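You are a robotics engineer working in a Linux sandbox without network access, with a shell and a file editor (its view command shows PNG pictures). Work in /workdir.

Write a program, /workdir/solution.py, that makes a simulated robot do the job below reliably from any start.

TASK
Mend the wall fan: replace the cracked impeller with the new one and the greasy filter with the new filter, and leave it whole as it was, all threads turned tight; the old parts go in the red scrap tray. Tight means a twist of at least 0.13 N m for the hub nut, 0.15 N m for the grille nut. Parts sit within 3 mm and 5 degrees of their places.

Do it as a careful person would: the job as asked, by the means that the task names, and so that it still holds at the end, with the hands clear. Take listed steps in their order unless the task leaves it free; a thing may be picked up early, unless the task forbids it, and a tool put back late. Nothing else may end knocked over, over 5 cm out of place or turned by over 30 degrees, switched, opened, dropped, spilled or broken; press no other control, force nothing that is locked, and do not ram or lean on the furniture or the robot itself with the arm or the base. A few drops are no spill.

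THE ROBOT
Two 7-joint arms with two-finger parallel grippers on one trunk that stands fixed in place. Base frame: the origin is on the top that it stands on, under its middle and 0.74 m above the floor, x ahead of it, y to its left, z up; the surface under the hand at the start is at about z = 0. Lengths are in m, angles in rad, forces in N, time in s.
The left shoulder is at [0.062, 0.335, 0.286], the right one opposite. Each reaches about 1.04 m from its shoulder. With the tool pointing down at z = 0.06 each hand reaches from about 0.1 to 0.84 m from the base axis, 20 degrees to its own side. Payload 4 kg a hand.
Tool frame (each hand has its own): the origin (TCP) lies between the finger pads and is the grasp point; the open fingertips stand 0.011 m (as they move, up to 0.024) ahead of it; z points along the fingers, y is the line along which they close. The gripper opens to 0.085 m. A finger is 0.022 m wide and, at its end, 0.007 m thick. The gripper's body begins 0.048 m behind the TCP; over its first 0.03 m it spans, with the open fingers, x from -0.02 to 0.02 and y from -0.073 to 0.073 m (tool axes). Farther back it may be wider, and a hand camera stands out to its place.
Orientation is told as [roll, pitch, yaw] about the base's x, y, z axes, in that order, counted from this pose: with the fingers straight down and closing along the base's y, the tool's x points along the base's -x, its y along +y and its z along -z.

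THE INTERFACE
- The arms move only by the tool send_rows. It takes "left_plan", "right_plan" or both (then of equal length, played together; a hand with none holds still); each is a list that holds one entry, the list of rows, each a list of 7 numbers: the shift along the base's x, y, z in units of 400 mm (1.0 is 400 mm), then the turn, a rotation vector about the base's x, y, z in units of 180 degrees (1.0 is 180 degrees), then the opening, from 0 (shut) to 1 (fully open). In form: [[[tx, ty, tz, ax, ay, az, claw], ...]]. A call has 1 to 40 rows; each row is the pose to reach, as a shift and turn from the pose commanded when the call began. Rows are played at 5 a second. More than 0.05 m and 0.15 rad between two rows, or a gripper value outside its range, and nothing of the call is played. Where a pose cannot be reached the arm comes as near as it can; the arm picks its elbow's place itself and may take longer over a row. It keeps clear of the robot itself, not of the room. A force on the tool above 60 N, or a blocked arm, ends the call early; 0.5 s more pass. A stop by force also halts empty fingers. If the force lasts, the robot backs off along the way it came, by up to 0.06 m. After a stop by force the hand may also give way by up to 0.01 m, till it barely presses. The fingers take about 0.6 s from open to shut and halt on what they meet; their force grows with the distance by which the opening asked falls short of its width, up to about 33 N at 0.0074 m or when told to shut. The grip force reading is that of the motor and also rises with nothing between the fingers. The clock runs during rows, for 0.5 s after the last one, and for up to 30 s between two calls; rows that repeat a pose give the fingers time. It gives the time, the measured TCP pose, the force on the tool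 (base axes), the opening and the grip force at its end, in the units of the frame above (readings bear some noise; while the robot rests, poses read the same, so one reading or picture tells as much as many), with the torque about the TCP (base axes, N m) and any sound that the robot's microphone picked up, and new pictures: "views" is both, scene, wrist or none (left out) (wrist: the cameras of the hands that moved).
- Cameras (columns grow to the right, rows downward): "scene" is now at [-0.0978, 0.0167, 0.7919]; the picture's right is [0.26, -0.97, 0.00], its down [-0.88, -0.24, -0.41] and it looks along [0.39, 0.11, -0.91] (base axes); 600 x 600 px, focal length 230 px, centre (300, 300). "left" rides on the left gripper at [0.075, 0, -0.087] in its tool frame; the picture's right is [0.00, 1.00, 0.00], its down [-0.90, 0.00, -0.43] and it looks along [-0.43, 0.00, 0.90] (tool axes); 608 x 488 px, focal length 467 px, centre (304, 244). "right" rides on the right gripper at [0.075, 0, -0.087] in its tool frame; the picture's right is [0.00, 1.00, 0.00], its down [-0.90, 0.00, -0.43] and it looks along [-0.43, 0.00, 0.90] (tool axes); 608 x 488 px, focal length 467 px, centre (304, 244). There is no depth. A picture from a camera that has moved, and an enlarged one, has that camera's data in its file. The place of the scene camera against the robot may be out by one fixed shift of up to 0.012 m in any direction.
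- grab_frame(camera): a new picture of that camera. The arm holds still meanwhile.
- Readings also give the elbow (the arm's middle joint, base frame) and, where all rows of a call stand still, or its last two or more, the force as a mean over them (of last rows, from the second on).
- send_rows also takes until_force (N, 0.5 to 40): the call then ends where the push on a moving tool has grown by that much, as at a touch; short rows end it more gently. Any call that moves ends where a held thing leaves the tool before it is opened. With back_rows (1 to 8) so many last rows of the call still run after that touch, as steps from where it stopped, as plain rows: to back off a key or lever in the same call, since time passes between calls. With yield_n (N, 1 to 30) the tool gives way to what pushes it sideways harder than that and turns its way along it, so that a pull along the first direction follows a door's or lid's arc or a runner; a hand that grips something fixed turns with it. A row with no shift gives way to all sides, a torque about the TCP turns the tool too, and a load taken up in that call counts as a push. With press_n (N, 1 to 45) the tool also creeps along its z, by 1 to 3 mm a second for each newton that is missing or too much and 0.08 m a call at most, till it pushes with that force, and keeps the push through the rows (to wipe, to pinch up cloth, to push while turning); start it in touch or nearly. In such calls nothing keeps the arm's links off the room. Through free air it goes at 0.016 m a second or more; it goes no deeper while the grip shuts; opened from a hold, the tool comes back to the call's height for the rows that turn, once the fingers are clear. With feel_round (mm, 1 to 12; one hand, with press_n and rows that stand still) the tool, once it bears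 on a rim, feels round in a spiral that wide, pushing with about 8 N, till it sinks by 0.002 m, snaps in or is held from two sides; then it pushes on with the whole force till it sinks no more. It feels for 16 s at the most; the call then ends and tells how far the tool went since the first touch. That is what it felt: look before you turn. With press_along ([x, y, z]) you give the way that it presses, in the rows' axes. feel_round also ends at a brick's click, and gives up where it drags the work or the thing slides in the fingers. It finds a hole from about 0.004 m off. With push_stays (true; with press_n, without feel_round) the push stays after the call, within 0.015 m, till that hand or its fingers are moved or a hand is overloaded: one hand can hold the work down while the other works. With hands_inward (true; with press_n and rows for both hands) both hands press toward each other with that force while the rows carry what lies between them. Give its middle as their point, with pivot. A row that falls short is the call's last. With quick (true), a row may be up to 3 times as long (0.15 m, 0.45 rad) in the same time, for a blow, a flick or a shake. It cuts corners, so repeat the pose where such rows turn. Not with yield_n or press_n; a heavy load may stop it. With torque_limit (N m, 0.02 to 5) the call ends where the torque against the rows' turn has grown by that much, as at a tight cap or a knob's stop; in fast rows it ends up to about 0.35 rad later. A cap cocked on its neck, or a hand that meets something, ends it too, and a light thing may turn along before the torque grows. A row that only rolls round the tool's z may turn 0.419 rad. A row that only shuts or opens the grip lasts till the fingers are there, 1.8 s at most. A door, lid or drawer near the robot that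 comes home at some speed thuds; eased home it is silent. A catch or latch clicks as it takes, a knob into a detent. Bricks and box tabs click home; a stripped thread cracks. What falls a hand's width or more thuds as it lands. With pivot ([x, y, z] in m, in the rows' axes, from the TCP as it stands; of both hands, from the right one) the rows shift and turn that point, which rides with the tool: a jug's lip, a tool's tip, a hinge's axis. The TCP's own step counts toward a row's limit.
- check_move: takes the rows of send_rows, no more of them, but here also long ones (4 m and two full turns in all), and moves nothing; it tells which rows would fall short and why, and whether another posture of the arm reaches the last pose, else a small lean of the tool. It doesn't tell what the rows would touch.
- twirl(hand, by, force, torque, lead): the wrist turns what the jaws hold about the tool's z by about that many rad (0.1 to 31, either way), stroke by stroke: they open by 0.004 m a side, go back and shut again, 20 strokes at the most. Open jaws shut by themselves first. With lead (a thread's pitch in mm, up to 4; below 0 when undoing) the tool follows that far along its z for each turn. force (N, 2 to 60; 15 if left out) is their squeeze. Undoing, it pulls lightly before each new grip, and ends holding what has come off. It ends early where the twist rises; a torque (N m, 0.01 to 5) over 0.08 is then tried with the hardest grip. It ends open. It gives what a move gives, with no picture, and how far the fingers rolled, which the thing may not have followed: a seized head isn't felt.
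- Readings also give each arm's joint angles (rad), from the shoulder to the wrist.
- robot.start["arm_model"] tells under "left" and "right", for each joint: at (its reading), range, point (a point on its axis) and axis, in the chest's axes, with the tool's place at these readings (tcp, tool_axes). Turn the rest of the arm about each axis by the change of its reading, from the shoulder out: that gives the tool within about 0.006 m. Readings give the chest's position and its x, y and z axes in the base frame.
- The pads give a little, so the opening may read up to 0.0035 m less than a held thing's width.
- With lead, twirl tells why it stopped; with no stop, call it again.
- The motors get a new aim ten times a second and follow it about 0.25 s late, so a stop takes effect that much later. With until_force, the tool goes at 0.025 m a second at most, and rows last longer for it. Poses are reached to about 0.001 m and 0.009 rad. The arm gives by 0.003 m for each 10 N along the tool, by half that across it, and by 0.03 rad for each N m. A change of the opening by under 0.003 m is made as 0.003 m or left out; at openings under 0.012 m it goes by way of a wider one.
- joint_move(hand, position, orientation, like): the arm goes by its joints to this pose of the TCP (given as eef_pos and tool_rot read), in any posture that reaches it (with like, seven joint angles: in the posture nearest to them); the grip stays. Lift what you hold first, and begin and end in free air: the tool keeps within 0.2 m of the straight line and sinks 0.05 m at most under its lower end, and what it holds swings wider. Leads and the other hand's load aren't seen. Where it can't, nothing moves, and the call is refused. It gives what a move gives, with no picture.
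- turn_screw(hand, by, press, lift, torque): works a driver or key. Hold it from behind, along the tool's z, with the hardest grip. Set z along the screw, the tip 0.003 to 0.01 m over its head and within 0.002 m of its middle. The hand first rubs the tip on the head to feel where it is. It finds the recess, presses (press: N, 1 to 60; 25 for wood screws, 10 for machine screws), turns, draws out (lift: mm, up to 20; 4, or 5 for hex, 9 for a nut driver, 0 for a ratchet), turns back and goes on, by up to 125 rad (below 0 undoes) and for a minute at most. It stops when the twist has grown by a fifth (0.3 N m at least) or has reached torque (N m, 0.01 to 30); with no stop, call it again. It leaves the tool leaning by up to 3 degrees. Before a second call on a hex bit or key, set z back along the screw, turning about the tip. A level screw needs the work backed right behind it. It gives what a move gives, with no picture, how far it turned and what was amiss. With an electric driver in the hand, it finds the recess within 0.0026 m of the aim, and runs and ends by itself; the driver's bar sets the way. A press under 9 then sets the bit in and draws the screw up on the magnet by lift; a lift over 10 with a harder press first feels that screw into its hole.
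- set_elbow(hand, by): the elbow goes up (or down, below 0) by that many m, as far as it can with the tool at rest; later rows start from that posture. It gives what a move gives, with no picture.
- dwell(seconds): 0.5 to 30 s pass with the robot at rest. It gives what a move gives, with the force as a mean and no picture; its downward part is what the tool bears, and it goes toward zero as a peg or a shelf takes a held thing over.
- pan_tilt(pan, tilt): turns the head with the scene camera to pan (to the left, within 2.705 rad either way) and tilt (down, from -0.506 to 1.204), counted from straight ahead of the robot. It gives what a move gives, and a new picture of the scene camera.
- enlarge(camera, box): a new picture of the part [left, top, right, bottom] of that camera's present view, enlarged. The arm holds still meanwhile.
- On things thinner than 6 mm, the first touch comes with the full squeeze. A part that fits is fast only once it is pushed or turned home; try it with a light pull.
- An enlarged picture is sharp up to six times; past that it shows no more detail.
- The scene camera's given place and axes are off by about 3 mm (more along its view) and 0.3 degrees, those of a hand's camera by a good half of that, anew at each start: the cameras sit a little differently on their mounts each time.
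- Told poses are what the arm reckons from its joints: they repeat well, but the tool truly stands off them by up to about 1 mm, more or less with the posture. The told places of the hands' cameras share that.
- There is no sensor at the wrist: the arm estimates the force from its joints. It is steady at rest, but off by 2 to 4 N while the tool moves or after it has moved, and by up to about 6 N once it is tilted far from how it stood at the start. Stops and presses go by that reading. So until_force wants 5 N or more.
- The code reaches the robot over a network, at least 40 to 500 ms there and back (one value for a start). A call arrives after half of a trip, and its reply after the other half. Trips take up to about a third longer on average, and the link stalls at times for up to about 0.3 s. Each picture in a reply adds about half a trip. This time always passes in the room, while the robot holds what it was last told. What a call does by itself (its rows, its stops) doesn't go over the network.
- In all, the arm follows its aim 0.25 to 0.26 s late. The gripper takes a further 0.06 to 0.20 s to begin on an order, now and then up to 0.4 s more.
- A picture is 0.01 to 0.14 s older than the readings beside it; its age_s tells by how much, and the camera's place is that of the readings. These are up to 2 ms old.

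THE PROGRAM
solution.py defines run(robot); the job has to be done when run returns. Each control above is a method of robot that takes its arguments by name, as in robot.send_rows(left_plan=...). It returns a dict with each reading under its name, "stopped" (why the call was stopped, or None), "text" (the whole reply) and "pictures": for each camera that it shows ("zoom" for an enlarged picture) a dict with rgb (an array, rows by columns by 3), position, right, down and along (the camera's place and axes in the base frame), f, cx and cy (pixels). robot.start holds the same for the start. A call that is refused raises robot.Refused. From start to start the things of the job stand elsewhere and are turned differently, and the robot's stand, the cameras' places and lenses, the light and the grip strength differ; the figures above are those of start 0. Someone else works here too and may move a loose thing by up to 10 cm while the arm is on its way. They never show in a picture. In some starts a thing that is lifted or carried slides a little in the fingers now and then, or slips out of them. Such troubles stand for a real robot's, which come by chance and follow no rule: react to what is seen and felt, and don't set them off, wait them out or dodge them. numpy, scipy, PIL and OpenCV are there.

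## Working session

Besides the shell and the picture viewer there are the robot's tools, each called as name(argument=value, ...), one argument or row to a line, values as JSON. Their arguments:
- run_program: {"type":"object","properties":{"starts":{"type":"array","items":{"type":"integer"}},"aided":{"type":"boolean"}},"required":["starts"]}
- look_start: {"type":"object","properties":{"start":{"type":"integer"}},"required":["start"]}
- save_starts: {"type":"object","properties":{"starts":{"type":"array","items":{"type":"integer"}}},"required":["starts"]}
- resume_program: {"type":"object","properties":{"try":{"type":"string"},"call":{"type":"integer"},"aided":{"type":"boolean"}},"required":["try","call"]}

Start 0 reads:
clock: 0.0
left_eef_pos: [0.4034, 0.4686, 0.2996]
left_tool_rot: [0.0, 0.0, 0.0]
left_wrist_force: [0.0, 0.1, 0.0]
left_torque: [-0.02, 0.0, -0.01]
left_width: 0.0852
left_grip_force: 0.1
left_joint angles: [0.372, 0.213, 0.934, 1.723, -0.178, 1.295, -2.541]
left_elbow: [0.151, 0.3031, 0.6961]
right_eef_pos: [0.3734, 0.0474, 0.3574]
right_tool_rot: [0.002, 0.0, 0.0]
right_wrist_force: [0.1, -0.2, -0.5]
right_torque: [0.0, 0.02, 0.05]
right_width: 0.0852
right_grip_force: 0.0
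right_joint angles: [0.915, 0.428, 0.07, 1.147, -0.031, 1.566, 2.292]
right_elbow: [0.1708, -0.194, 0.6679]
chest position: [0.0001, 0.0003, 0.2859]
chest axes: [[1.0, 0.0004, 0.0], [-0.0004, 1.0, 0.0], [0.0, 0.0, 1.0]]
head pan, tilt: [0.262, 1.15]
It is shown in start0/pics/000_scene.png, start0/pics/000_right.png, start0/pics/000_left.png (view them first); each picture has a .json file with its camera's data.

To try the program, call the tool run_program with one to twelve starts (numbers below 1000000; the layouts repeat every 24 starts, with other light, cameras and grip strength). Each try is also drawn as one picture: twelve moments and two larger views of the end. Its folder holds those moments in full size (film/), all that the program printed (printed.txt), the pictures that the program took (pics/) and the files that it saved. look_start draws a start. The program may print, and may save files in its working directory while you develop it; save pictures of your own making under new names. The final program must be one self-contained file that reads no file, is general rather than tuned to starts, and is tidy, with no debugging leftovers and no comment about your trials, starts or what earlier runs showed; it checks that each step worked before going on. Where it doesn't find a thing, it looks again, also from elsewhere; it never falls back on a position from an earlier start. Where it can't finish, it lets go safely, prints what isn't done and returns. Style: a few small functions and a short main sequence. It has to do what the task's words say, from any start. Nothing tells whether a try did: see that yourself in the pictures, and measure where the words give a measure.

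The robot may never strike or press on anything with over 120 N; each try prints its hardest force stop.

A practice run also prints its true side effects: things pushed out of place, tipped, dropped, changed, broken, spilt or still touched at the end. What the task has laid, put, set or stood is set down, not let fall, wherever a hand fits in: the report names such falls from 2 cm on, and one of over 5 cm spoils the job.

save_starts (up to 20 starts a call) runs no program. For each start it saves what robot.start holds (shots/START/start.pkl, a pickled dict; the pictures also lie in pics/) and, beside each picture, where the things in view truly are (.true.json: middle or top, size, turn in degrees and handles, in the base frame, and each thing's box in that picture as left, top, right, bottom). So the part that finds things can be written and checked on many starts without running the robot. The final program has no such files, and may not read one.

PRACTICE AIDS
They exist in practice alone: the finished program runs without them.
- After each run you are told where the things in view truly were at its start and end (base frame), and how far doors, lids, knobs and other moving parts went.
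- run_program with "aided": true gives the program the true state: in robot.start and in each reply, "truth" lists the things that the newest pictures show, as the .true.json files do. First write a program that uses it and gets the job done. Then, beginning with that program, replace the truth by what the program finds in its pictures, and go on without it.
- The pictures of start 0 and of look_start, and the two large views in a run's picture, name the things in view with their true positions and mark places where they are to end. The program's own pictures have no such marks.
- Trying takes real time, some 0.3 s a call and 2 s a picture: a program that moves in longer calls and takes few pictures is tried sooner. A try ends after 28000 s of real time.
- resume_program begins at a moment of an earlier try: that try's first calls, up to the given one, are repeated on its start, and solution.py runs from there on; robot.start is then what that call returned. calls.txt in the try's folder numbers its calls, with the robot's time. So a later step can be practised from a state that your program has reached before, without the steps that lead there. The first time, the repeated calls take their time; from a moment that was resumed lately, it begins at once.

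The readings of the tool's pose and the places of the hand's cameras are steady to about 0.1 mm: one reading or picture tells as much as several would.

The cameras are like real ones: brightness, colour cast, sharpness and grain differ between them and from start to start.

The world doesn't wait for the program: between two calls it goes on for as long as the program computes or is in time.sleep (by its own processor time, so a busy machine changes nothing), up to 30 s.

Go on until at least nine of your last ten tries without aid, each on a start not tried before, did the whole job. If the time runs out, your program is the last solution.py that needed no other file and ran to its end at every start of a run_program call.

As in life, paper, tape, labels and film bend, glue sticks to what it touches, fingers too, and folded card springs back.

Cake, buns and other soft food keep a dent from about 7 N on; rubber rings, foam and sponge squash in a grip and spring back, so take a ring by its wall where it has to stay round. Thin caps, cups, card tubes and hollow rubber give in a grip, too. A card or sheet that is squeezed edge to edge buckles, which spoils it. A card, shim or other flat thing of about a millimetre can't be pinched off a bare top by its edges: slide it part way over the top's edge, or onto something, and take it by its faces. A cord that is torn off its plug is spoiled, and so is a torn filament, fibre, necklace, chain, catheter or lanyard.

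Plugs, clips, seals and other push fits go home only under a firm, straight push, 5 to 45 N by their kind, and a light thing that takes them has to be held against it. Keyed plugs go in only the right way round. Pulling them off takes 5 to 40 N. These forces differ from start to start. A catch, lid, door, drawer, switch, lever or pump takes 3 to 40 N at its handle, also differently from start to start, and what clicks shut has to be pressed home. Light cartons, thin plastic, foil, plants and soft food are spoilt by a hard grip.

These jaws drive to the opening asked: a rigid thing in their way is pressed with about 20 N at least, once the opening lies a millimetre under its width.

```bash
cd /workdir; ls -laR . | head -50; cat start0/pics/*.json; nproc; free -g; python3 -V
```

```text
.:
total 16
drwxr-xr-x  4 agent agent 4096 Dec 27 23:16 .
drwxr-xr-x 22 root  root  4096 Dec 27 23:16 ..
drwxr-xr-x  2 agent agent 4096 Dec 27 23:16 pics
drwxr-xr-x  3 agent agent 4096 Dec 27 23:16 start0

./pics:
total 8
drwxr-xr-x 2 agent agent 4096 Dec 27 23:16 .
drwxr-xr-x 4 agent agent 4096 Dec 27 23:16 ..

./start0:
total 12
drwxr-xr-x 3 agent agent 4096 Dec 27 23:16 .
drwxr-xr-x 4 agent agent 4096 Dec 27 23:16 ..
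drwxr-xr-x 2 agent agent 4096 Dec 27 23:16 pics

./start0/pics:
total 1268
drwxr-xr-x 2 agent agent   4096 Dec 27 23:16 .
drwxr-xr-x 3 agent agent   4096 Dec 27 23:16 ..
-rw-r--r-- 1 agent agent    194 Jan  1  1970 000_left.json
-rw-r--r-- 1 agent agent 418927 Jan  1  1970 000_left.png
-rw-r--r-- 1 agent agent    194 Jan  1  1970 000_right.json
-rw-r--r-- 1 agent agent 352618 Jan  1  1970 000_right.png
-rw-r--r-- 1 agent agent    196 Jan  1  1970 000_scene.json
-rw-r--r-- 1 agent agent 498905 Jan  1  1970 000_scene.png
{"position": [0.3287, 0.469, 0.3873], "right": [-0.001, 1.0, -0.002], "down": [0.9028, 0.0018, 0.4302], "along": [0.4302, -0.0014, -0.9028], "f": 467.0, "cx": 304.0, "cy": 244.0, "age_s": 0.122}{"position": [0.298, 0.0476, 0.4447], "right": [-0.0013, 1.0, 0.0007], "down": [0.9029, 0.0009, 0.4299], "along": [0.4299, 0.0012, -0.9029], "f": 467.0, "cx": 304.0, "cy": 244.0, "age_s": 0.119}{"position": [-0.0978, 0.0167, 0.7919], "right": [0.2598, -0.9657, 0.0], "down": [-0.8816, -0.2372, -0.4081], "along": [0.394, 0.106, -0.913], "f": 229.9, "cx": 300.0, "cy": 300.0, "age_s": 0.107}2
               total        used        free      shared  buff/cache   available
Mem:               3           0           3           0           0           3
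Swap:              0           0           0
Python 3.13.15
```

View /workdir/start0/pics/000_scene.png

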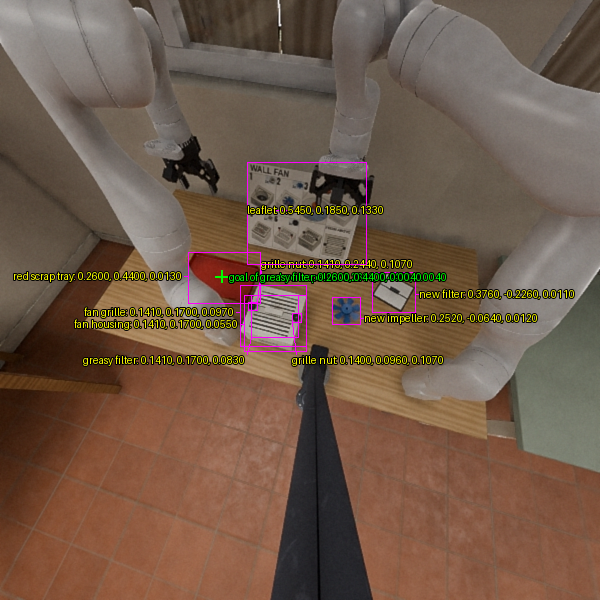

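View /workdir/start0/pics/000_right.png

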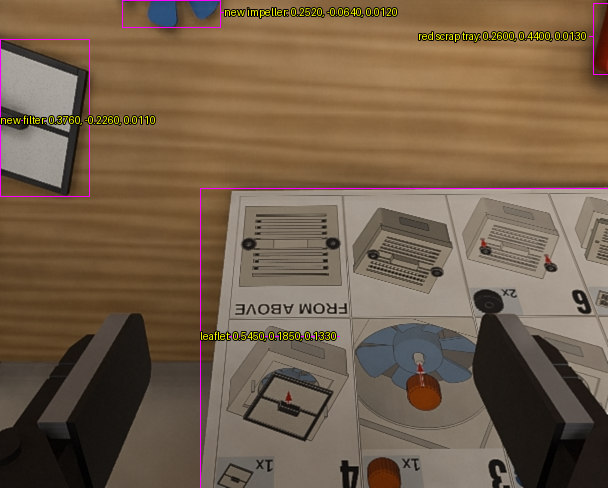

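View /workdir/start0/pics/000_left.png

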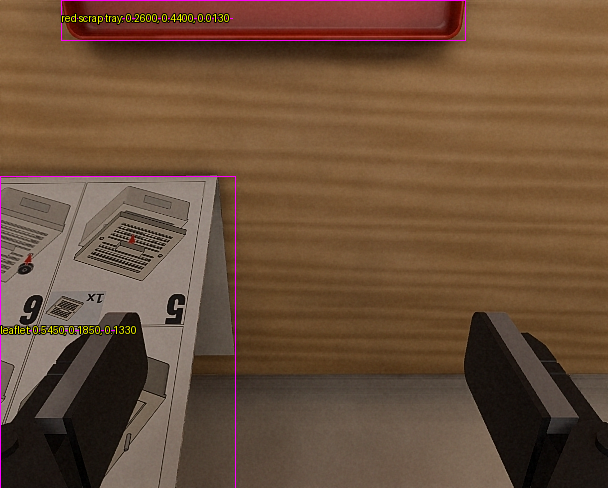

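save_starts(
  starts=[0,1,2,3,4,5,6,7,8,9,10,11],
)

```text
shots/0: start.pkl, pics/000_scene.true.json, pics/000_right.true.json, pics/000_left.true.json
shots/1: start.pkl, pics/000_scene.true.json, pics/000_right.true.json, pics/000_left.true.json
shots/2: start.pkl, pics/000_scene.true.json, pics/000_right.true.json, pics/000_left.true.json
shots/3: start.pkl, pics/000_scene.true.json, pics/000_right.true.json, pics/000_left.true.json
shots/4: start.pkl, pics/000_scene.true.json, pics/000_right.true.json, pics/000_left.true.json
shots/5: start.pkl, pics/000_scene.true.json, pics/000_right.true.json, pics/000_left.true.json
shots/6: start.pkl, pics/000_scene.true.json, pics/000_right.true.json, pics/000_left.true.json
shots/7: start.pkl, pics/000_scene.true.json, pics/000_right.true.json, pics/000_left.true.json
shots/8: start.pkl, pics/000_scene.true.json, pics/000_right.true.json, pics/000_left.true.json
shots/9: start.pkl, pics/000_scene.true.json, pics/000_right.true.json, pics/000_left.true.json
shots/10: start.pkl, pics/000_scene.true.json, pics/000_right.true.json, pics/000_left.true.json
shots/11: start.pkl, pics/000_scene.true.json, pics/000_right.true.json, pics/000_left.true.json
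```

look_start(
  start=1,
)

```text
clock: 0.0
left_eef_pos: [0.4324, 0.5495, 0.2929]
left_tool_rot: [0.0, 0.0, 0.0]
left_wrist_force: [0.2, 0.1, 0.0]
left_torque: [-0.01, 0.05, -0.02]
left_width: 0.0852
left_grip_force: 0.1
left_joint angles: [-0.119, 0.335, 0.583, 1.545, -0.188, 1.318, -2.417]
left_elbow: [0.1999, 0.353, 0.682]
right_eef_pos: [0.3689, 0.0731, 0.3932]
right_tool_rot: [0.002, 0.0, 0.0]
right_wrist_force: [0.1, 0.2, -0.1]
right_torque: [-0.02, -0.01, 0.01]
right_width: 0.0852
right_grip_force: 0.1
right_joint angles: [0.913, 0.487, -0.003, 0.942, 0.002, 1.712, 2.227]
right_elbow: [0.1851, -0.178, 0.6582]
chest position: [-0.0001, 0.0002, 0.2857]
chest axes: [[1.0, 0.0, 0.0], [0.0, 1.0, 0.0], [0.0, 0.0, 1.0]]
head pan, tilt: [0.202, 1.082]
pictures: runs/002_start1/pics/000_scene.png, runs/002_start1/pics/000_right.png, runs/002_start1/pics/000_left.png
```

```bash
cd /workdir; cat shots/0/pics/000_scene.true.json; echo; python3 -c "
import pickle
d=pickle.load(open('shots/0/start.pkl','rb'))
for k,v in d.items():
    if k=='pictures':
        for c,p in v.items(): print(c,{a:(b if a!='rgb' else b.shape) for a,b in p.items()})
    else: print(k,':',v)
"
```

```text
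{"time_s": 0.0, "things": [{"name": "fan housing", "centre": [0.141, 0.17, 0.055], "size": [0.17, 0.17, 0.11], "yaw": -90.0, "tilt": 0, "foot_top_z": [0.0, 0.11], "box": [244, 295, 306, 351]}, {"name": "new impeller", "centre": [0.252, -0.064, 0.012], "size": [0.103, 0.104, 0.024], "yaw": -11.0, "tilt": 0, "foot_top_z": [0.0, 0.024], "box": [332, 297, 360, 324]}, {"name": "new filter", "centre": [0.376, -0.226, 0.011], "size": [0.124, 0.124, 0.021], "yaw": 70.0, "tilt": 0, "foot_top_z": [0.0, 0.021], "box": [372, 272, 415, 312]}, {"name": "fan grille", "centre": [0.141, 0.17, 0.097], "size": [0.17, 0.17, 0.036], "yaw": -90.0, "tilt": 0, "foot_top_z": [0.079, 0.115], "box": [240, 285, 306, 346]}, {"name": "grille nut", "centre": [0.141, 0.244, 0.107], "size": [0.027, 0.027, 0.016], "yaw": -90.0, "tilt": 0, "foot_top_z": [0.099, 0.115], "box": [248, 302, 257, 310]}, {"name": "grille nut", "centre": [0.14, 0.096, 0.107], "size": [0.027, 0.027, 0.016], "yaw": -90.0, "tilt": 0, "foot_top_z": [0.099, 0.115], "box": [292, 313, 301, 322]}, {"name": "greasy filter", "centre": [0.141, 0.17, 0.083], "size": [0.124, 0.124, 0.021], "yaw": -90.0, "tilt": 0, "foot_top_z": [0.072, 0.093], "box": [251, 295, 298, 337]}, {"name": "red scrap tray", "top": [0.26, 0.44, 0.004], "size": [0.27, 0.15], "yaw": -90.0}, {"name": "red scrap tray", "centre": [0.26, 0.44, 0.013], "size": [0.28, 0.16, 0.025], "yaw": -90.0, "tilt": 0, "foot_top_z": [0.0, 0.025], "box": [188, 252, 260, 303]}, {"name": "leaflet", "centre": [0.545, 0.185, 0.133], "size": [0.42, 0.193, 0.265], "yaw": -89.0, "tilt": 0, "foot_top_z": [0.0, 0.265], "box": [247, 162, 366, 264]}]}
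stopped : None
text : clock: 0.0
left_eef_pos: [0.4034, 0.4686, 0.2996]
left_tool_rot: [0.0, 0.0, 0.0]
left_wrist_force: [0.0, 0.1, 0.0]
left_torque: [-0.02, 0.0, -0.01]
left_width: 0.0852
left_grip_force: 0.1
left_joint angles: [0.372, 0.213, 0.934, 1.723, -0.178, 1.295, -2.541]
left_elbow: [0.151, 0.3031, 0.6961]
right_eef_pos: [0.3734, 0.0474, 0.3574]
right_tool_rot: [0.002, 0.0, 0.0]
right_wrist_force: [0.1, -0.2, -0.5]
right_torque: [0.0, 0.02, 0.05]
right_width: 0.0852
right_grip_force: 0.0
right_joint angles: [0.915, 0.428, 0.07, 1.147, -0.031, 1.566, 2.292]
right_elbow: [0.1708, -0.194, 0.6679]
chest position: [0.0001, 0.0003, 0.2859]
chest axes: [[1.0, 0.0004, 0.0], [-0.0004, 1.0, 0.0], [0.0, 0.0, 1.0]]
head pan, tilt: [0.262, 1.15]
clock : 0.0
left_eef_pos : [0.4034, 0.4686, 0.2996]
left_tool_rot : [0.0, 0.0, 0.0]
left_wrist_force : [0.0, 0.1, 0.0]
left_torque : [-0.02, 0.0, -0.01]
left_width : 0.0852
left_grip_force : 0.1
left_joint angles : [0.372, 0.213, 0.934, 1.723, -0.178, 1.295, -2.541]
left_elbow : [0.151, 0.3031, 0.6961]
right_eef_pos : [0.3734, 0.0474, 0.3574]
right_tool_rot : [0.002, 0.0, 0.0]
right_wrist_force : [0.1, -0.2, -0.5]
right_torque : [0.0, 0.02, 0.05]
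right_width : 0.0852
right_grip_force : 0.0
right_joint angles : [0.915, 0.428, 0.07, 1.147, -0.031, 1.566, 2.292]
right_elbow : [0.1708, -0.194, 0.6679]
chest position : [0.0001, 0.0003, 0.2859]
chest axes : [[1.0, 0.0004, 0.0], [-0.0004, 1.0, 0.0], [0.0, 0.0, 1.0]]
head pan, tilt : [0.262, 1.15]
scene {'position': array([-0.0978,  0.0167,  0.7919]), 'right': array([ 0.2598, -0.9657,  0.    ]), 'down': array([-0.8816, -0.2372, -0.4081]), 'along': array([ 0.394,  0.106, -0.913]), 'f': 229.9, 'cx': 300.0, 'cy': 300.0, 'age_s': 0.107, 'rgb': (600, 600, 3)}
right {'position': array([0.298 , 0.0476, 0.4447]), 'right': array([-1.3e-03,  1.0e+00,  7.0e-04]), 'down': array([9.029e-01, 9.000e-04, 4.299e-01]), 'along': array([ 0.4299,  0.0012, -0.9029]), 'f': 467.0, 'cx': 304.0, 'cy': 244.0, 'age_s': 0.119, 'rgb': (488, 608, 3)}
left {'position': array([0.3287, 0.469 , 0.3873]), 'right': array([-0.001,  1.   , -0.002]), 'down': array([0.9028, 0.0018, 0.4302]), 'along': array([ 0.4302, -0.0014, -0.9028]), 'f': 467.0, 'cx': 304.0, 'cy': 244.0, 'age_s': 0.122, 'rgb': (488, 608, 3)}
arm_model : {'left': {'at': [0.37158, 0.21363, 0.93445, 1.72281, -0.17837, 1.29469, -2.54085], 'range': [[-3.05433, 3.05433], [-2.19911, 2.19911], [-3.05433, 3.05433], [0.03491, 2.53073], [-3.05433, 3.05433], [-2.04204, 2.04204], [-3.05433, 3.05433]], 'point': [[0.06, 0.33, -0.1283], [0.062, 0.335, 0.0], [0.1058, 0.3247, 0.2056], [0.1507, 0.3032, 0.4101], [0.3194, 0.4112, 0.3522], [0.4036, 0.4687, 0.3233], [0.4037, 0.4685, 0.1559]], 'axis': [[0.0, 0.0, -1.0], [0.3631, 0.9317, 0.0], [0.1976, -0.077, 0.9773], [-0.5165, 0.8391, 0.1706], [0.7936, 0.5439, -0.2726], [-0.5654, 0.8248, -0.0002], [0.0001, -0.0002, -1.0]], 'slides': [False, False, False, False, False, False, False], 'tcp': [0.4037, 0.4685, 0.0138],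 'tool_axes': [[-1.0, -0.0002, -0.0001], [-0.0002, 1.0, -0.0002], [0.0001, -0.0002, -1.0]]}, 'right': {'at': [0.91473, 0.42848, 0.07051, 1.1472, -0.03124, 1.56521, 2.29144], 'range': [[-3.05433, 3.05433], [-2.19911, 2.19911], [-3.05433, 3.05433], [0.03491, 2.53073], [-3.05433, 3.05433], [-2.04204, 2.04204], [-3.05433, 3.05433]], 'point': [[0.06, -0.33, -0.1283], [0.0643, -0.3333, 0.0], [0.1226, -0.2679, 0.1914], [0.1712, -0.1944, 0.3826], [0.3038, -0.0336, 0.3816], [0.3736, 0.0462, 0.3812], [0.3734, 0.0467, 0.2137]], 'axis': [[0.0, 0.0, 1.0], [-0.7924, 0.61, 0.0], [-0.2534, -0.3292, -0.9096], [-0.7514, 0.6592, -0.0292], [-0.6596, -0.7516, 0.0039], [-0.7516, 0.6596, 0.002], [0.0004, -0.0025, 1.0]], 'slides': [False, False, False, False, False, False, False], 'tcp': [0.3733, 0.0471, 0.0717], 'tool_axes': [[-1.0, -0.0003, 0.0004], [-0.0003, 1.0, 0.0025], [-0.0004, 0.0025, -1.0]]}}
```

View /workdir/runs/002_start1/pics/000_scene.png

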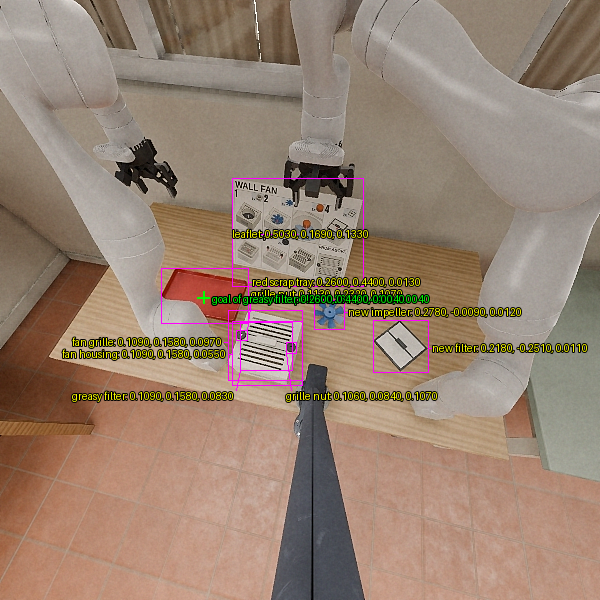

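save_starts(
  starts=[12,13,14,15,16,17,18,19,20,21,22,23],
)

```text
shots/12: start.pkl, pics/000_scene.true.json, pics/000_right.true.json, pics/000_left.true.json
shots/13: start.pkl, pics/000_scene.true.json, pics/000_right.true.json, pics/000_left.true.json
shots/14: start.pkl, pics/000_scene.true.json, pics/000_right.true.json, pics/000_left.true.json
shots/15: start.pkl, pics/000_scene.true.json, pics/000_right.true.json, pics/000_left.true.json
shots/16: start.pkl, pics/000_scene.true.json, pics/000_right.true.json, pics/000_left.true.json
shots/17: start.pkl, pics/000_scene.true.json, pics/000_right.true.json, pics/000_left.true.json
shots/18: start.pkl, pics/000_scene.true.json, pics/000_right.true.json, pics/000_left.true.json
shots/19: start.pkl, pics/000_scene.true.json, pics/000_right.true.json, pics/000_left.true.json
shots/20: start.pkl, pics/000_scene.true.json, pics/000_right.true.json, pics/000_left.true.json
shots/21: start.pkl, pics/000_scene.true.json, pics/000_right.true.json, pics/000_left.true.json
shots/22: start.pkl, pics/000_scene.true.json, pics/000_right.true.json, pics/000_left.true.json
shots/23: start.pkl, pics/000_scene.true.json, pics/000_right.true.json, pics/000_left.true.json
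```

```bash
cd /workdir; python3 -c "
import json,pickle
for s in range(24):
    t=json.load(open(f'shots/{s}/pics/000_scene.true.json'))['things']
    d=pickle.load(open(f'shots/{s}/start.pkl','rb'))
    print('==',s,d['left_eef_pos'],d['right_eef_pos'],d['head pan, tilt'],d['chest position'], d['pictures']['scene']['f'],d['pictures']['left']['f'],d['pictures']['right']['f'])
    print('   ',' | '.join(f\"{x['name']} {x.get('centre')} {x['yaw']}\" for x in t if 'centre' in x and x['name'] not in('greasy filter','fan grille')))
    print('   ',[ (x['name'],x['size']) for x in t if x['name'] in ('fan housing','new impeller','new filter','grille nut')])
"
python3 -c "
from PIL import Image
ims=[Image.open(f'/workdir/shots/{s}/pics/000_scene.png').crop((100,120,500,440)) for s in range(24)]
for k in range(2):
    W=Image.new('RGB',(1600,960))
    for i,im in enumerate(ims[k*12:k*12+12]): W.paste(im,((i%4)*400,(i//4)*320))
    W.save(f'/tmp/m{k}.png')
"
```

```text
== 0 [0.4034, 0.4686, 0.2996] [0.3734, 0.0474, 0.3574] [0.262, 1.15] [0.0001, 0.0003, 0.2859] 229.9 467.0 467.0
    fan housing [0.141, 0.17, 0.055] -90.0 | new impeller [0.252, -0.064, 0.012] -11.0 | new filter [0.376, -0.226, 0.011] 70.0 | grille nut [0.141, 0.244, 0.107] -90.0 | grille nut [0.14, 0.096, 0.107] -90.0 | red scrap tray [0.26, 0.44, 0.013] -90.0 | leaflet [0.545, 0.185, 0.133] -89.0
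    [('fan housing', [0.17, 0.17, 0.11]), ('new impeller', [0.103, 0.104, 0.024]), ('new filter', [0.124, 0.124, 0.021]), ('grille nut', [0.027, 0.027, 0.016]), ('grille nut', [0.027, 0.027, 0.016])]
== 1 [0.4324, 0.5495, 0.2929] [0.3689, 0.0731, 0.3932] [0.202, 1.082] [-0.0001, 0.0002, 0.2857] 253.3 467.0 467.0
    fan housing [0.109, 0.158, 0.055] -93.0 | new impeller [0.278, -0.009, 0.012] 96.0 | new filter [0.218, -0.251, 0.011] -133.0 | grille nut [0.113, 0.232, 0.107] -93.0 | grille nut [0.106, 0.084, 0.107] -93.0 | leaflet [0.503, 0.169, 0.133] -92.0 | red scrap tray [0.26, 0.44, 0.013] -90.0
    [('fan housing', [0.17, 0.17, 0.11]), ('new impeller', [0.103, 0.104, 0.024]), ('new filter', [0.124, 0.124, 0.021]), ('grille nut', [0.027, 0.027, 0.016]), ('grille nut', [0.027, 0.027, 0.016])]
== 2 [0.36, 0.5133, 0.3588] [0.3709, 0.0633, 0.2653] [0.572, 1.009] [0.0002, -0.0, 0.286] 259.3 467.0 467.0
    fan housing [0.287, 0.478, 0.055] -126.0 | new impeller [0.374, 0.281, 0.012] -76.0 | new filter [0.248, 0.046, 0.011] -160.0 | grille nut [0.331, 0.538, 0.107] -126.0 | grille nut [0.244, 0.418, 0.107] -126.0 | leaflet [0.6, 0.217, 0.133] -135.0 | red scrap tray [0.566, 0.481, 0.013] -135.0
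    [('fan housing', [0.17, 0.17, 0.11]), ('new impeller', [0.103, 0.104, 0.024]), ('new filter', [0.124, 0.124, 0.021]), ('grille nut', [0.027, 0.027, 0.016]), ('grille nut', [0.027, 0.027, 0.016])]
== 3 [0.4478, 0.4682, 0.3011] [0.3688, 0.0725, 0.3417] [0.304, 1.162] [-0.0, -0.0001, 0.2859] 247.2 467.0 467.0
    fan housing [0.141, 0.156, 0.055] -96.0 | new impeller [0.337, 0.191, 0.012] 75.0 | new filter [0.254, -0.167, 0.011] -129.0 | grille nut [0.148, 0.23, 0.107] -96.0 | grille nut [0.133, 0.083, 0.107] -96.0 | leaflet [0.541, 0.167, 0.133] -88.0 | red scrap tray [0.26, 0.44, 0.013] -90.0
    [('fan housing', [0.17, 0.17, 0.11]), ('new impeller', [0.103, 0.104, 0.024]), ('new filter', [0.124, 0.124, 0.021]), ('grille nut', [0.027, 0.027, 0.016]), ('grille nut', [0.027, 0.027, 0.016])]
== 4 [0.4084, 0.4759, 0.375] [0.3742, 0.0396, 0.3247] [0.183, 1.166] [0.0, 0.0, 0.2858] 254.8 467.0 467.0
    fan housing [0.132, 0.147, 0.055] -98.0 | new impeller [0.223, -0.151, 0.012] -8.0 | new filter [0.269, -0.321, 0.011] -80.0 | grille nut [0.142, 0.22, 0.107] -98.0 | grille nut [0.121, 0.074, 0.107] -98.0 | leaflet [0.534, 0.046, 0.133] -94.0 | red scrap tray [0.26, 0.44, 0.013] -90.0
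    [('fan housing', [0.17, 0.17, 0.11]), ('new impeller', [0.103, 0.104, 0.024]), ('new filter', [0.124, 0.124, 0.021]), ('grille nut', [0.027, 0.027, 0.016]), ('grille nut', [0.027, 0.027, 0.016])]
== 5 [0.4224, 0.6466, 0.3035] [0.3737, 0.0393, 0.3195] [0.41, 1.077] [0.0001, 0.0, 0.2858] 277.0 467.0 467.0
    fan housing [0.289, 0.338, 0.055] -163.0 | new impeller [0.099, 0.145, 0.012] -150.0 | new filter [0.198, -0.076, 0.011] -2.0 | grille nut [0.36, 0.359, 0.107] -163.0 | grille nut [0.218, 0.316, 0.107] -163.0 | leaflet [0.534, 0.092, 0.133] -134.0 | red scrap tray [0.566, 0.481, 0.013] -135.0
    [('fan housing', [0.17, 0.17, 0.11]), ('new impeller', [0.103, 0.104, 0.024]), ('new filter', [0.124, 0.124, 0.021]), ('grille nut', [0.027, 0.027, 0.016]), ('grille nut', [0.027, 0.027, 0.016])]
== 6 [0.3937, 0.4878, 0.362] [0.3727, 0.0507, 0.2649] [0.169, 1.201] [0.0, 0.0002, 0.2856] 287.1 467.0 467.0
    fan housing [0.263, 0.208, 0.055] -170.0 | new impeller [-0.093, 0.104, 0.012] 46.0 | new filter [0.123, -0.135, 0.011] 30.0 | grille nut [0.336, 0.221, 0.107] -170.0 | grille nut [0.19, 0.195, 0.107] -170.0 | leaflet [0.468, 0.023, 0.133] -127.0 | red scrap tray [0.495, 0.41, 0.013] -135.0
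    [('fan housing', [0.17, 0.17, 0.11]), ('new impeller', [0.103, 0.104, 0.024]), ('new filter', [0.124, 0.124, 0.021]), ('grille nut', [0.027, 0.027, 0.016]), ('grille nut', [0.027, 0.027, 0.016])]
== 7 [0.4085, 0.4759, 0.3867] [0.3722, 0.0557, 0.3065] [0.206, 1.136] [0.0002, -0.0, 0.2859] 264.9 467.0 467.0
    fan housing [0.304, 0.225, 0.055] -142.0 | new impeller [0.081, 0.121, 0.012] 62.0 | new filter [0.101, -0.13, 0.011] 150.0 | grille nut [0.363, 0.271, 0.107] -142.0 | grille nut [0.246, 0.18, 0.107] -142.0 | leaflet [0.508, 0.092, 0.133] -142.0 | red scrap tray [0.495, 0.41, 0.013] -135.0
    [('fan housing', [0.17, 0.17, 0.11]), ('new impeller', [0.103, 0.104, 0.024]), ('new filter', [0.124, 0.124, 0.021]), ('grille nut', [0.027, 0.027, 0.016]), ('grille nut', [0.027, 0.027, 0.016])]
== 8 [0.3786, 0.4993, 0.3387] [0.3703, 0.0655, 0.2647] [0.421, 1.127] [0.0, 0.0, 0.2859] 289.8 467.0 467.0
    fan housing [0.272, 0.275, 0.055] -65.0 | new impeller [0.129, 0.068, 0.012] -99.0 | new filter [0.114, -0.093, 0.011] 178.0 | grille nut [0.24, 0.342, 0.107] -65.0 | grille nut [0.304, 0.208, 0.107] -65.0 | leaflet [0.512, 0.252, 0.133] -87.0 | red scrap tray [0.26, 0.54, 0.013] -90.0
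    [('fan housing', [0.17, 0.17, 0.11]), ('new impeller', [0.103, 0.104, 0.024]), ('new filter', [0.124, 0.124, 0.021]), ('grille nut', [0.027, 0.027, 0.016]), ('grille nut', [0.027, 0.027, 0.016])]
== 9 [0.4282, 0.6185, 0.2901] [0.3764, 0.0161, 0.3107] [0.433, 1.126] [0.0001, 0.0001, 0.2856] 280.0 467.0 467.0
    fan housing [0.268, 0.265, 0.055] -71.0 | new impeller [0.231, 0.034, 0.012] -16.0 | new filter [0.191, -0.143, 0.011] 36.0 | grille nut [0.245, 0.335, 0.107] -71.0 | grille nut [0.292, 0.195, 0.107] -71.0 | leaflet [0.525, 0.209, 0.133] -81.0 | red scrap tray [0.26, 0.54, 0.013] -90.0
    [('fan housing', [0.17, 0.17, 0.11]), ('new impeller', [0.103, 0.104, 0.024]), ('new filter', [0.124, 0.124, 0.021]), ('grille nut', [0.027, 0.027, 0.016]), ('grille nut', [0.027, 0.027, 0.016])]
== 10 [0.4126, 0.6291, 0.3142] [0.3742, 0.0405, 0.3001] [0.279, 1.082] [-0.0002, 0.0001, 0.2858] 245.8 467.0 467.0
    fan housing [0.292, 0.315, 0.055] -114.0 | new impeller [0.148, 0.183, 0.012] 158.0 | new filter [0.174, -0.132, 0.011] 174.0 | grille nut [0.322, 0.382, 0.107] -114.0 | grille nut [0.263, 0.247, 0.107] -114.0 | leaflet [0.563, 0.189, 0.133] -135.0 | red scrap tray [0.566, 0.481, 0.013] -135.0
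    [('fan housing', [0.17, 0.17, 0.11]), ('new impeller', [0.103, 0.104, 0.024]), ('new filter', [0.124, 0.124, 0.021]), ('grille nut', [0.027, 0.027, 0.016]), ('grille nut', [0.027, 0.027, 0.016])]
== 11 [0.4417, 0.6098, 0.3186] [0.3737, 0.0445, 0.2651] [0.257, 1.059] [0.0001, 0.0, 0.2859] 299.7 467.0 467.0
    fan housing [0.318, 0.285, 0.055] -82.0 | new impeller [0.094, 0.193, 0.012] -38.0 | new filter [0.213, -0.13, 0.011] -143.0 | grille nut [0.307, 0.358, 0.107] -82.0 | grille nut [0.328, 0.211, 0.107] -82.0 | leaflet [0.521, 0.08, 0.133] -145.0 | red scrap tray [0.566, 0.481, 0.013] -135.0
    [('fan housing', [0.17, 0.17, 0.11]), ('new impeller', [0.103, 0.104, 0.024]), ('new filter', [0.124, 0.124, 0.021]), ('grille nut', [0.027, 0.027, 0.016]), ('grille nut', [0.027, 0.027, 0.016])]
== 12 [0.4059, 0.4303, 0.2904] [0.3718, 0.0571, 0.2653] [0.375, 1.052] [-0.0, 0.0, 0.2857] 246.7 467.0 467.0
    fan housing [0.275, 0.365, 0.055] -119.0 | new impeller [0.131, 0.198, 0.012] 79.0 | new filter [0.167, 0.014, 0.011] -135.0 | grille nut [0.311, 0.429, 0.107] -119.0 | grille nut [0.239, 0.3, 0.107] -119.0 | leaflet [0.598, 0.123, 0.133] -135.0 | red scrap tray [0.566, 0.481, 0.013] -135.0
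    [('fan housing', [0.17, 0.17, 0.11]), ('new impeller', [0.103, 0.104, 0.024]), ('new filter', [0.124, 0.124, 0.021]), ('grille nut', [0.027, 0.027, 0.016]), ('grille nut', [0.027, 0.027, 0.016])]
== 13 [0.4175, 0.5602, 0.3835] [0.3695, 0.0685, 0.3267] [0.326, 1.105] [0.0002, 0.0003, 0.2858] 308.4 467.0 467.0
    fan housing [0.252, 0.4, 0.055] -132.0 | new impeller [0.193, 0.078, 0.012] 143.0 | new filter [0.107, -0.097, 0.011] -73.0 | grille nut [0.301, 0.455, 0.107] -132.0 | grille nut [0.202, 0.344, 0.107] -132.0 | leaflet [0.554, 0.172, 0.133] -138.0 | red scrap tray [0.566, 0.481, 0.013] -135.0
    [('fan housing', [0.17, 0.17, 0.11]), ('new impeller', [0.103, 0.104, 0.024]), ('new filter', [0.124, 0.124, 0.021]), ('grille nut', [0.027, 0.027, 0.016]), ('grille nut', [0.027, 0.027, 0.016])]
== 14 [0.4333, 0.4616, 0.3741] [0.3757, 0.0071, 0.3501] [0.417, 1.031] [-0.0, 0.0001, 0.2859] 295.2 467.0 467.0
    fan housing [0.248, 0.414, 0.055] -117.0 | new impeller [0.126, 0.162, 0.012] -26.0 | new filter [0.155, -0.034, 0.011] 129.0 | grille nut [0.281, 0.48, 0.107] -117.0 | grille nut [0.214, 0.348, 0.107] -117.0 | leaflet [0.549, 0.167, 0.133] -131.0 | red scrap tray [0.566, 0.481, 0.013] -135.0
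    [('fan housing', [0.17, 0.17, 0.11]), ('new impeller', [0.103, 0.104, 0.024]), ('new filter', [0.124, 0.124, 0.021]), ('grille nut', [0.027, 0.027, 0.016]), ('grille nut', [0.027, 0.027, 0.016])]
== 15 [0.3757, 0.471, 0.3752] [0.3755, 0.0267, 0.3262] [0.377, 1.11] [0.0001, 0.0, 0.2857] 289.9 467.0 467.0
    fan housing [0.301, 0.288, 0.055] -95.0 | new impeller [0.162, -0.027, 0.012] -98.0 | new filter [0.079, 0.143, 0.011] 70.0 | grille nut [0.308, 0.362, 0.107] -95.0 | grille nut [0.295, 0.214, 0.107] -95.0 | leaflet [0.574, 0.13, 0.133] -146.0 | red scrap tray [0.566, 0.481, 0.013] -135.0
    [('fan housing', [0.17, 0.17, 0.11]), ('new impeller', [0.103, 0.104, 0.024]), ('new filter', [0.124, 0.124, 0.021]), ('grille nut', [0.027, 0.027, 0.016]), ('grille nut', [0.027, 0.027, 0.016])]
== 16 [0.3716, 0.5053, 0.3846] [0.3735, 0.0429, 0.293] [0.265, 1.103] [-0.0, -0.0, 0.2859] 303.6 467.0 467.0
    fan housing [0.17, 0.152, 0.055] -120.0 | new impeller [0.297, -0.072, 0.012] 4.0 | new filter [0.23, -0.244, 0.011] 167.0 | grille nut [0.207, 0.216, 0.107] -120.0 | grille nut [0.132, 0.088, 0.107] -120.0 | leaflet [0.484, 0.243, 0.133] -86.0 | red scrap tray [0.26, 0.44, 0.013] -90.0
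    [('fan housing', [0.17, 0.17, 0.11]), ('new impeller', [0.103, 0.104, 0.024]), ('new filter', [0.124, 0.124, 0.021]), ('grille nut', [0.027, 0.027, 0.016]), ('grille nut', [0.027, 0.027, 0.016])]
== 17 [0.4462, 0.3105, 0.3103] [0.3708, -0.0602, 0.3179] [0.031, 1.007] [0.0001, -0.0001, 0.2858] 249.3 467.0 467.0
    fan housing [0.164, 0.068, 0.055] -90.0 | new impeller [0.315, -0.123, 0.012] 103.0 | new filter [0.274, -0.283, 0.011] 6.0 | grille nut [0.164, 0.142, 0.107] -90.0 | grille nut [0.163, -0.006, 0.107] -90.0 | leaflet [0.505, 0.05, 0.133] -89.0 | red scrap tray [0.26, 0.34, 0.013] -90.0
    [('fan housing', [0.17, 0.17, 0.11]), ('new impeller', [0.103, 0.104, 0.024]), ('new filter', [0.124, 0.124, 0.021]), ('grille nut', [0.027, 0.027, 0.016]), ('grille nut', [0.027, 0.027, 0.016])]
== 18 [0.4331, 0.6148, 0.2898] [0.3743, 0.0425, 0.3237] [0.518, 1.018] [-0.0001, 0.0001, 0.2858] 232.2 467.0 467.0
    fan housing [0.282, 0.369, 0.055] -151.0 | new impeller [0.341, 0.146, 0.012] -137.0 | new filter [0.131, -0.061, 0.011] 32.0 | grille nut [0.347, 0.405, 0.107] -151.0 | grille nut [0.218, 0.333, 0.107] -151.0 | leaflet [0.574, 0.099, 0.133] -130.0 | red scrap tray [0.566, 0.481, 0.013] -135.0
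    [('fan housing', [0.17, 0.17, 0.11]), ('new impeller', [0.103, 0.104, 0.024]), ('new filter', [0.124, 0.124, 0.021]), ('grille nut', [0.027, 0.027, 0.016]), ('grille nut', [0.027, 0.027, 0.016])]
== 19 [0.3899, 0.5441, 0.325] [0.3691, 0.069, 0.3226] [0.297, 1.079] [0.0001, 0.0001, 0.2858] 263.0 467.0 467.0
    fan housing [0.303, 0.354, 0.055] -131.0 | new impeller [0.137, 0.136, 0.012] 148.0 | new filter [0.138, -0.107, 0.011] -105.0 | grille nut [0.352, 0.41, 0.107] -131.0 | grille nut [0.254, 0.298, 0.107] -131.0 | leaflet [0.479, 0.093, 0.133] -137.0 | red scrap tray [0.566, 0.481, 0.013] -135.0
    [('fan housing', [0.17, 0.17, 0.11]), ('new impeller', [0.103, 0.104, 0.024]), ('new filter', [0.124, 0.124, 0.021]), ('grille nut', [0.027, 0.027, 0.016]), ('grille nut', [0.027, 0.027, 0.016])]
== 20 [0.42, 0.5216, 0.3073] [0.4597, 0.0113, 0.3595] [0.19, 1.201] [0.0001, 0.0, 0.2859] 274.3 467.0 467.0
    fan housing [0.167, 0.147, 0.055] -59.0 | new impeller [0.052, -0.127, 0.012] 66.0 | new filter [0.346, -0.229, 0.011] 38.0 | grille nut [0.128, 0.211, 0.107] -59.0 | grille nut [0.206, 0.084, 0.107] -59.0 | leaflet [0.525, 0.171, 0.133] -88.0 | red scrap tray [0.26, 0.44, 0.013] -90.0
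    [('fan housing', [0.17, 0.17, 0.11]), ('new impeller', [0.103, 0.104, 0.024]), ('new filter', [0.124, 0.124, 0.021]), ('grille nut', [0.027, 0.027, 0.016]), ('grille nut', [0.027, 0.027, 0.016])]
== 21 [0.4008, 0.4702, 0.3534] [0.3768, 0.0066, 0.3485] [0.291, 1.201] [-0.0, 0.0001, 0.2858] 271.9 467.0 467.0
    fan housing [0.149, 0.174, 0.055] -88.0 | new impeller [0.264, -0.013, 0.012] -7.0 | new filter [0.203, -0.236, 0.011] -66.0 | grille nut [0.147, 0.248, 0.107] -88.0 | grille nut [0.152, 0.1, 0.107] -88.0 | leaflet [0.521, 0.159, 0.133] -95.0 | red scrap tray [0.26, 0.49, 0.013] -90.0
    [('fan housing', [0.17, 0.17, 0.11]), ('new impeller', [0.103, 0.104, 0.024]), ('new filter', [0.124, 0.124, 0.021]), ('grille nut', [0.027, 0.027, 0.016]), ('grille nut', [0.027, 0.027, 0.016])]
== 22 [0.4304, 0.4563, 0.3809] [0.3741, 0.0374, 0.3439] [0.288, 1.201] [0.0, 0.0002, 0.2858] 247.9 467.0 467.0
    fan housing [0.065, 0.166, 0.055] -84.0 | new impeller [0.184, -0.033, 0.012] -148.0 | new filter [0.191, -0.226, 0.011] -171.0 | grille nut [0.058, 0.24, 0.107] -84.0 | grille nut [0.072, 0.093, 0.107] -84.0 | leaflet [0.511, -0.001, 0.133] -98.0 | red scrap tray [0.26, 0.34, 0.013] -90.0
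    [('fan housing', [0.17, 0.17, 0.11]), ('new impeller', [0.103, 0.104, 0.024]), ('new filter', [0.124, 0.124, 0.021]), ('grille nut', [0.027, 0.027, 0.016]), ('grille nut', [0.027, 0.027, 0.016])]
== 23 [0.3675, 0.4682, 0.3835] [0.376, 0.0057, 0.3095] [0.466, 1.201] [0.0, -0.0001, 0.2856] 274.7 467.0 467.0
    fan housing [0.238, 0.263, 0.055] -104.0 | new impeller [0.185, 0.039, 0.012] 85.0 | new filter [0.12, -0.122, 0.011] 178.0 | grille nut [0.257, 0.334, 0.107] -104.0 | grille nut [0.22, 0.191, 0.107] -104.0 | leaflet [0.536, 0.178, 0.133] -84.0 | red scrap tray [0.26, 0.54, 0.013] -90.0
    [('fan housing', [0.17, 0.17, 0.11]), ('new impeller', [0.103, 0.104, 0.024]), ('new filter', [0.124, 0.124, 0.021]), ('grille nut', [0.027, 0.027, 0.016]), ('grille nut', [0.027, 0.027, 0.016])]
```

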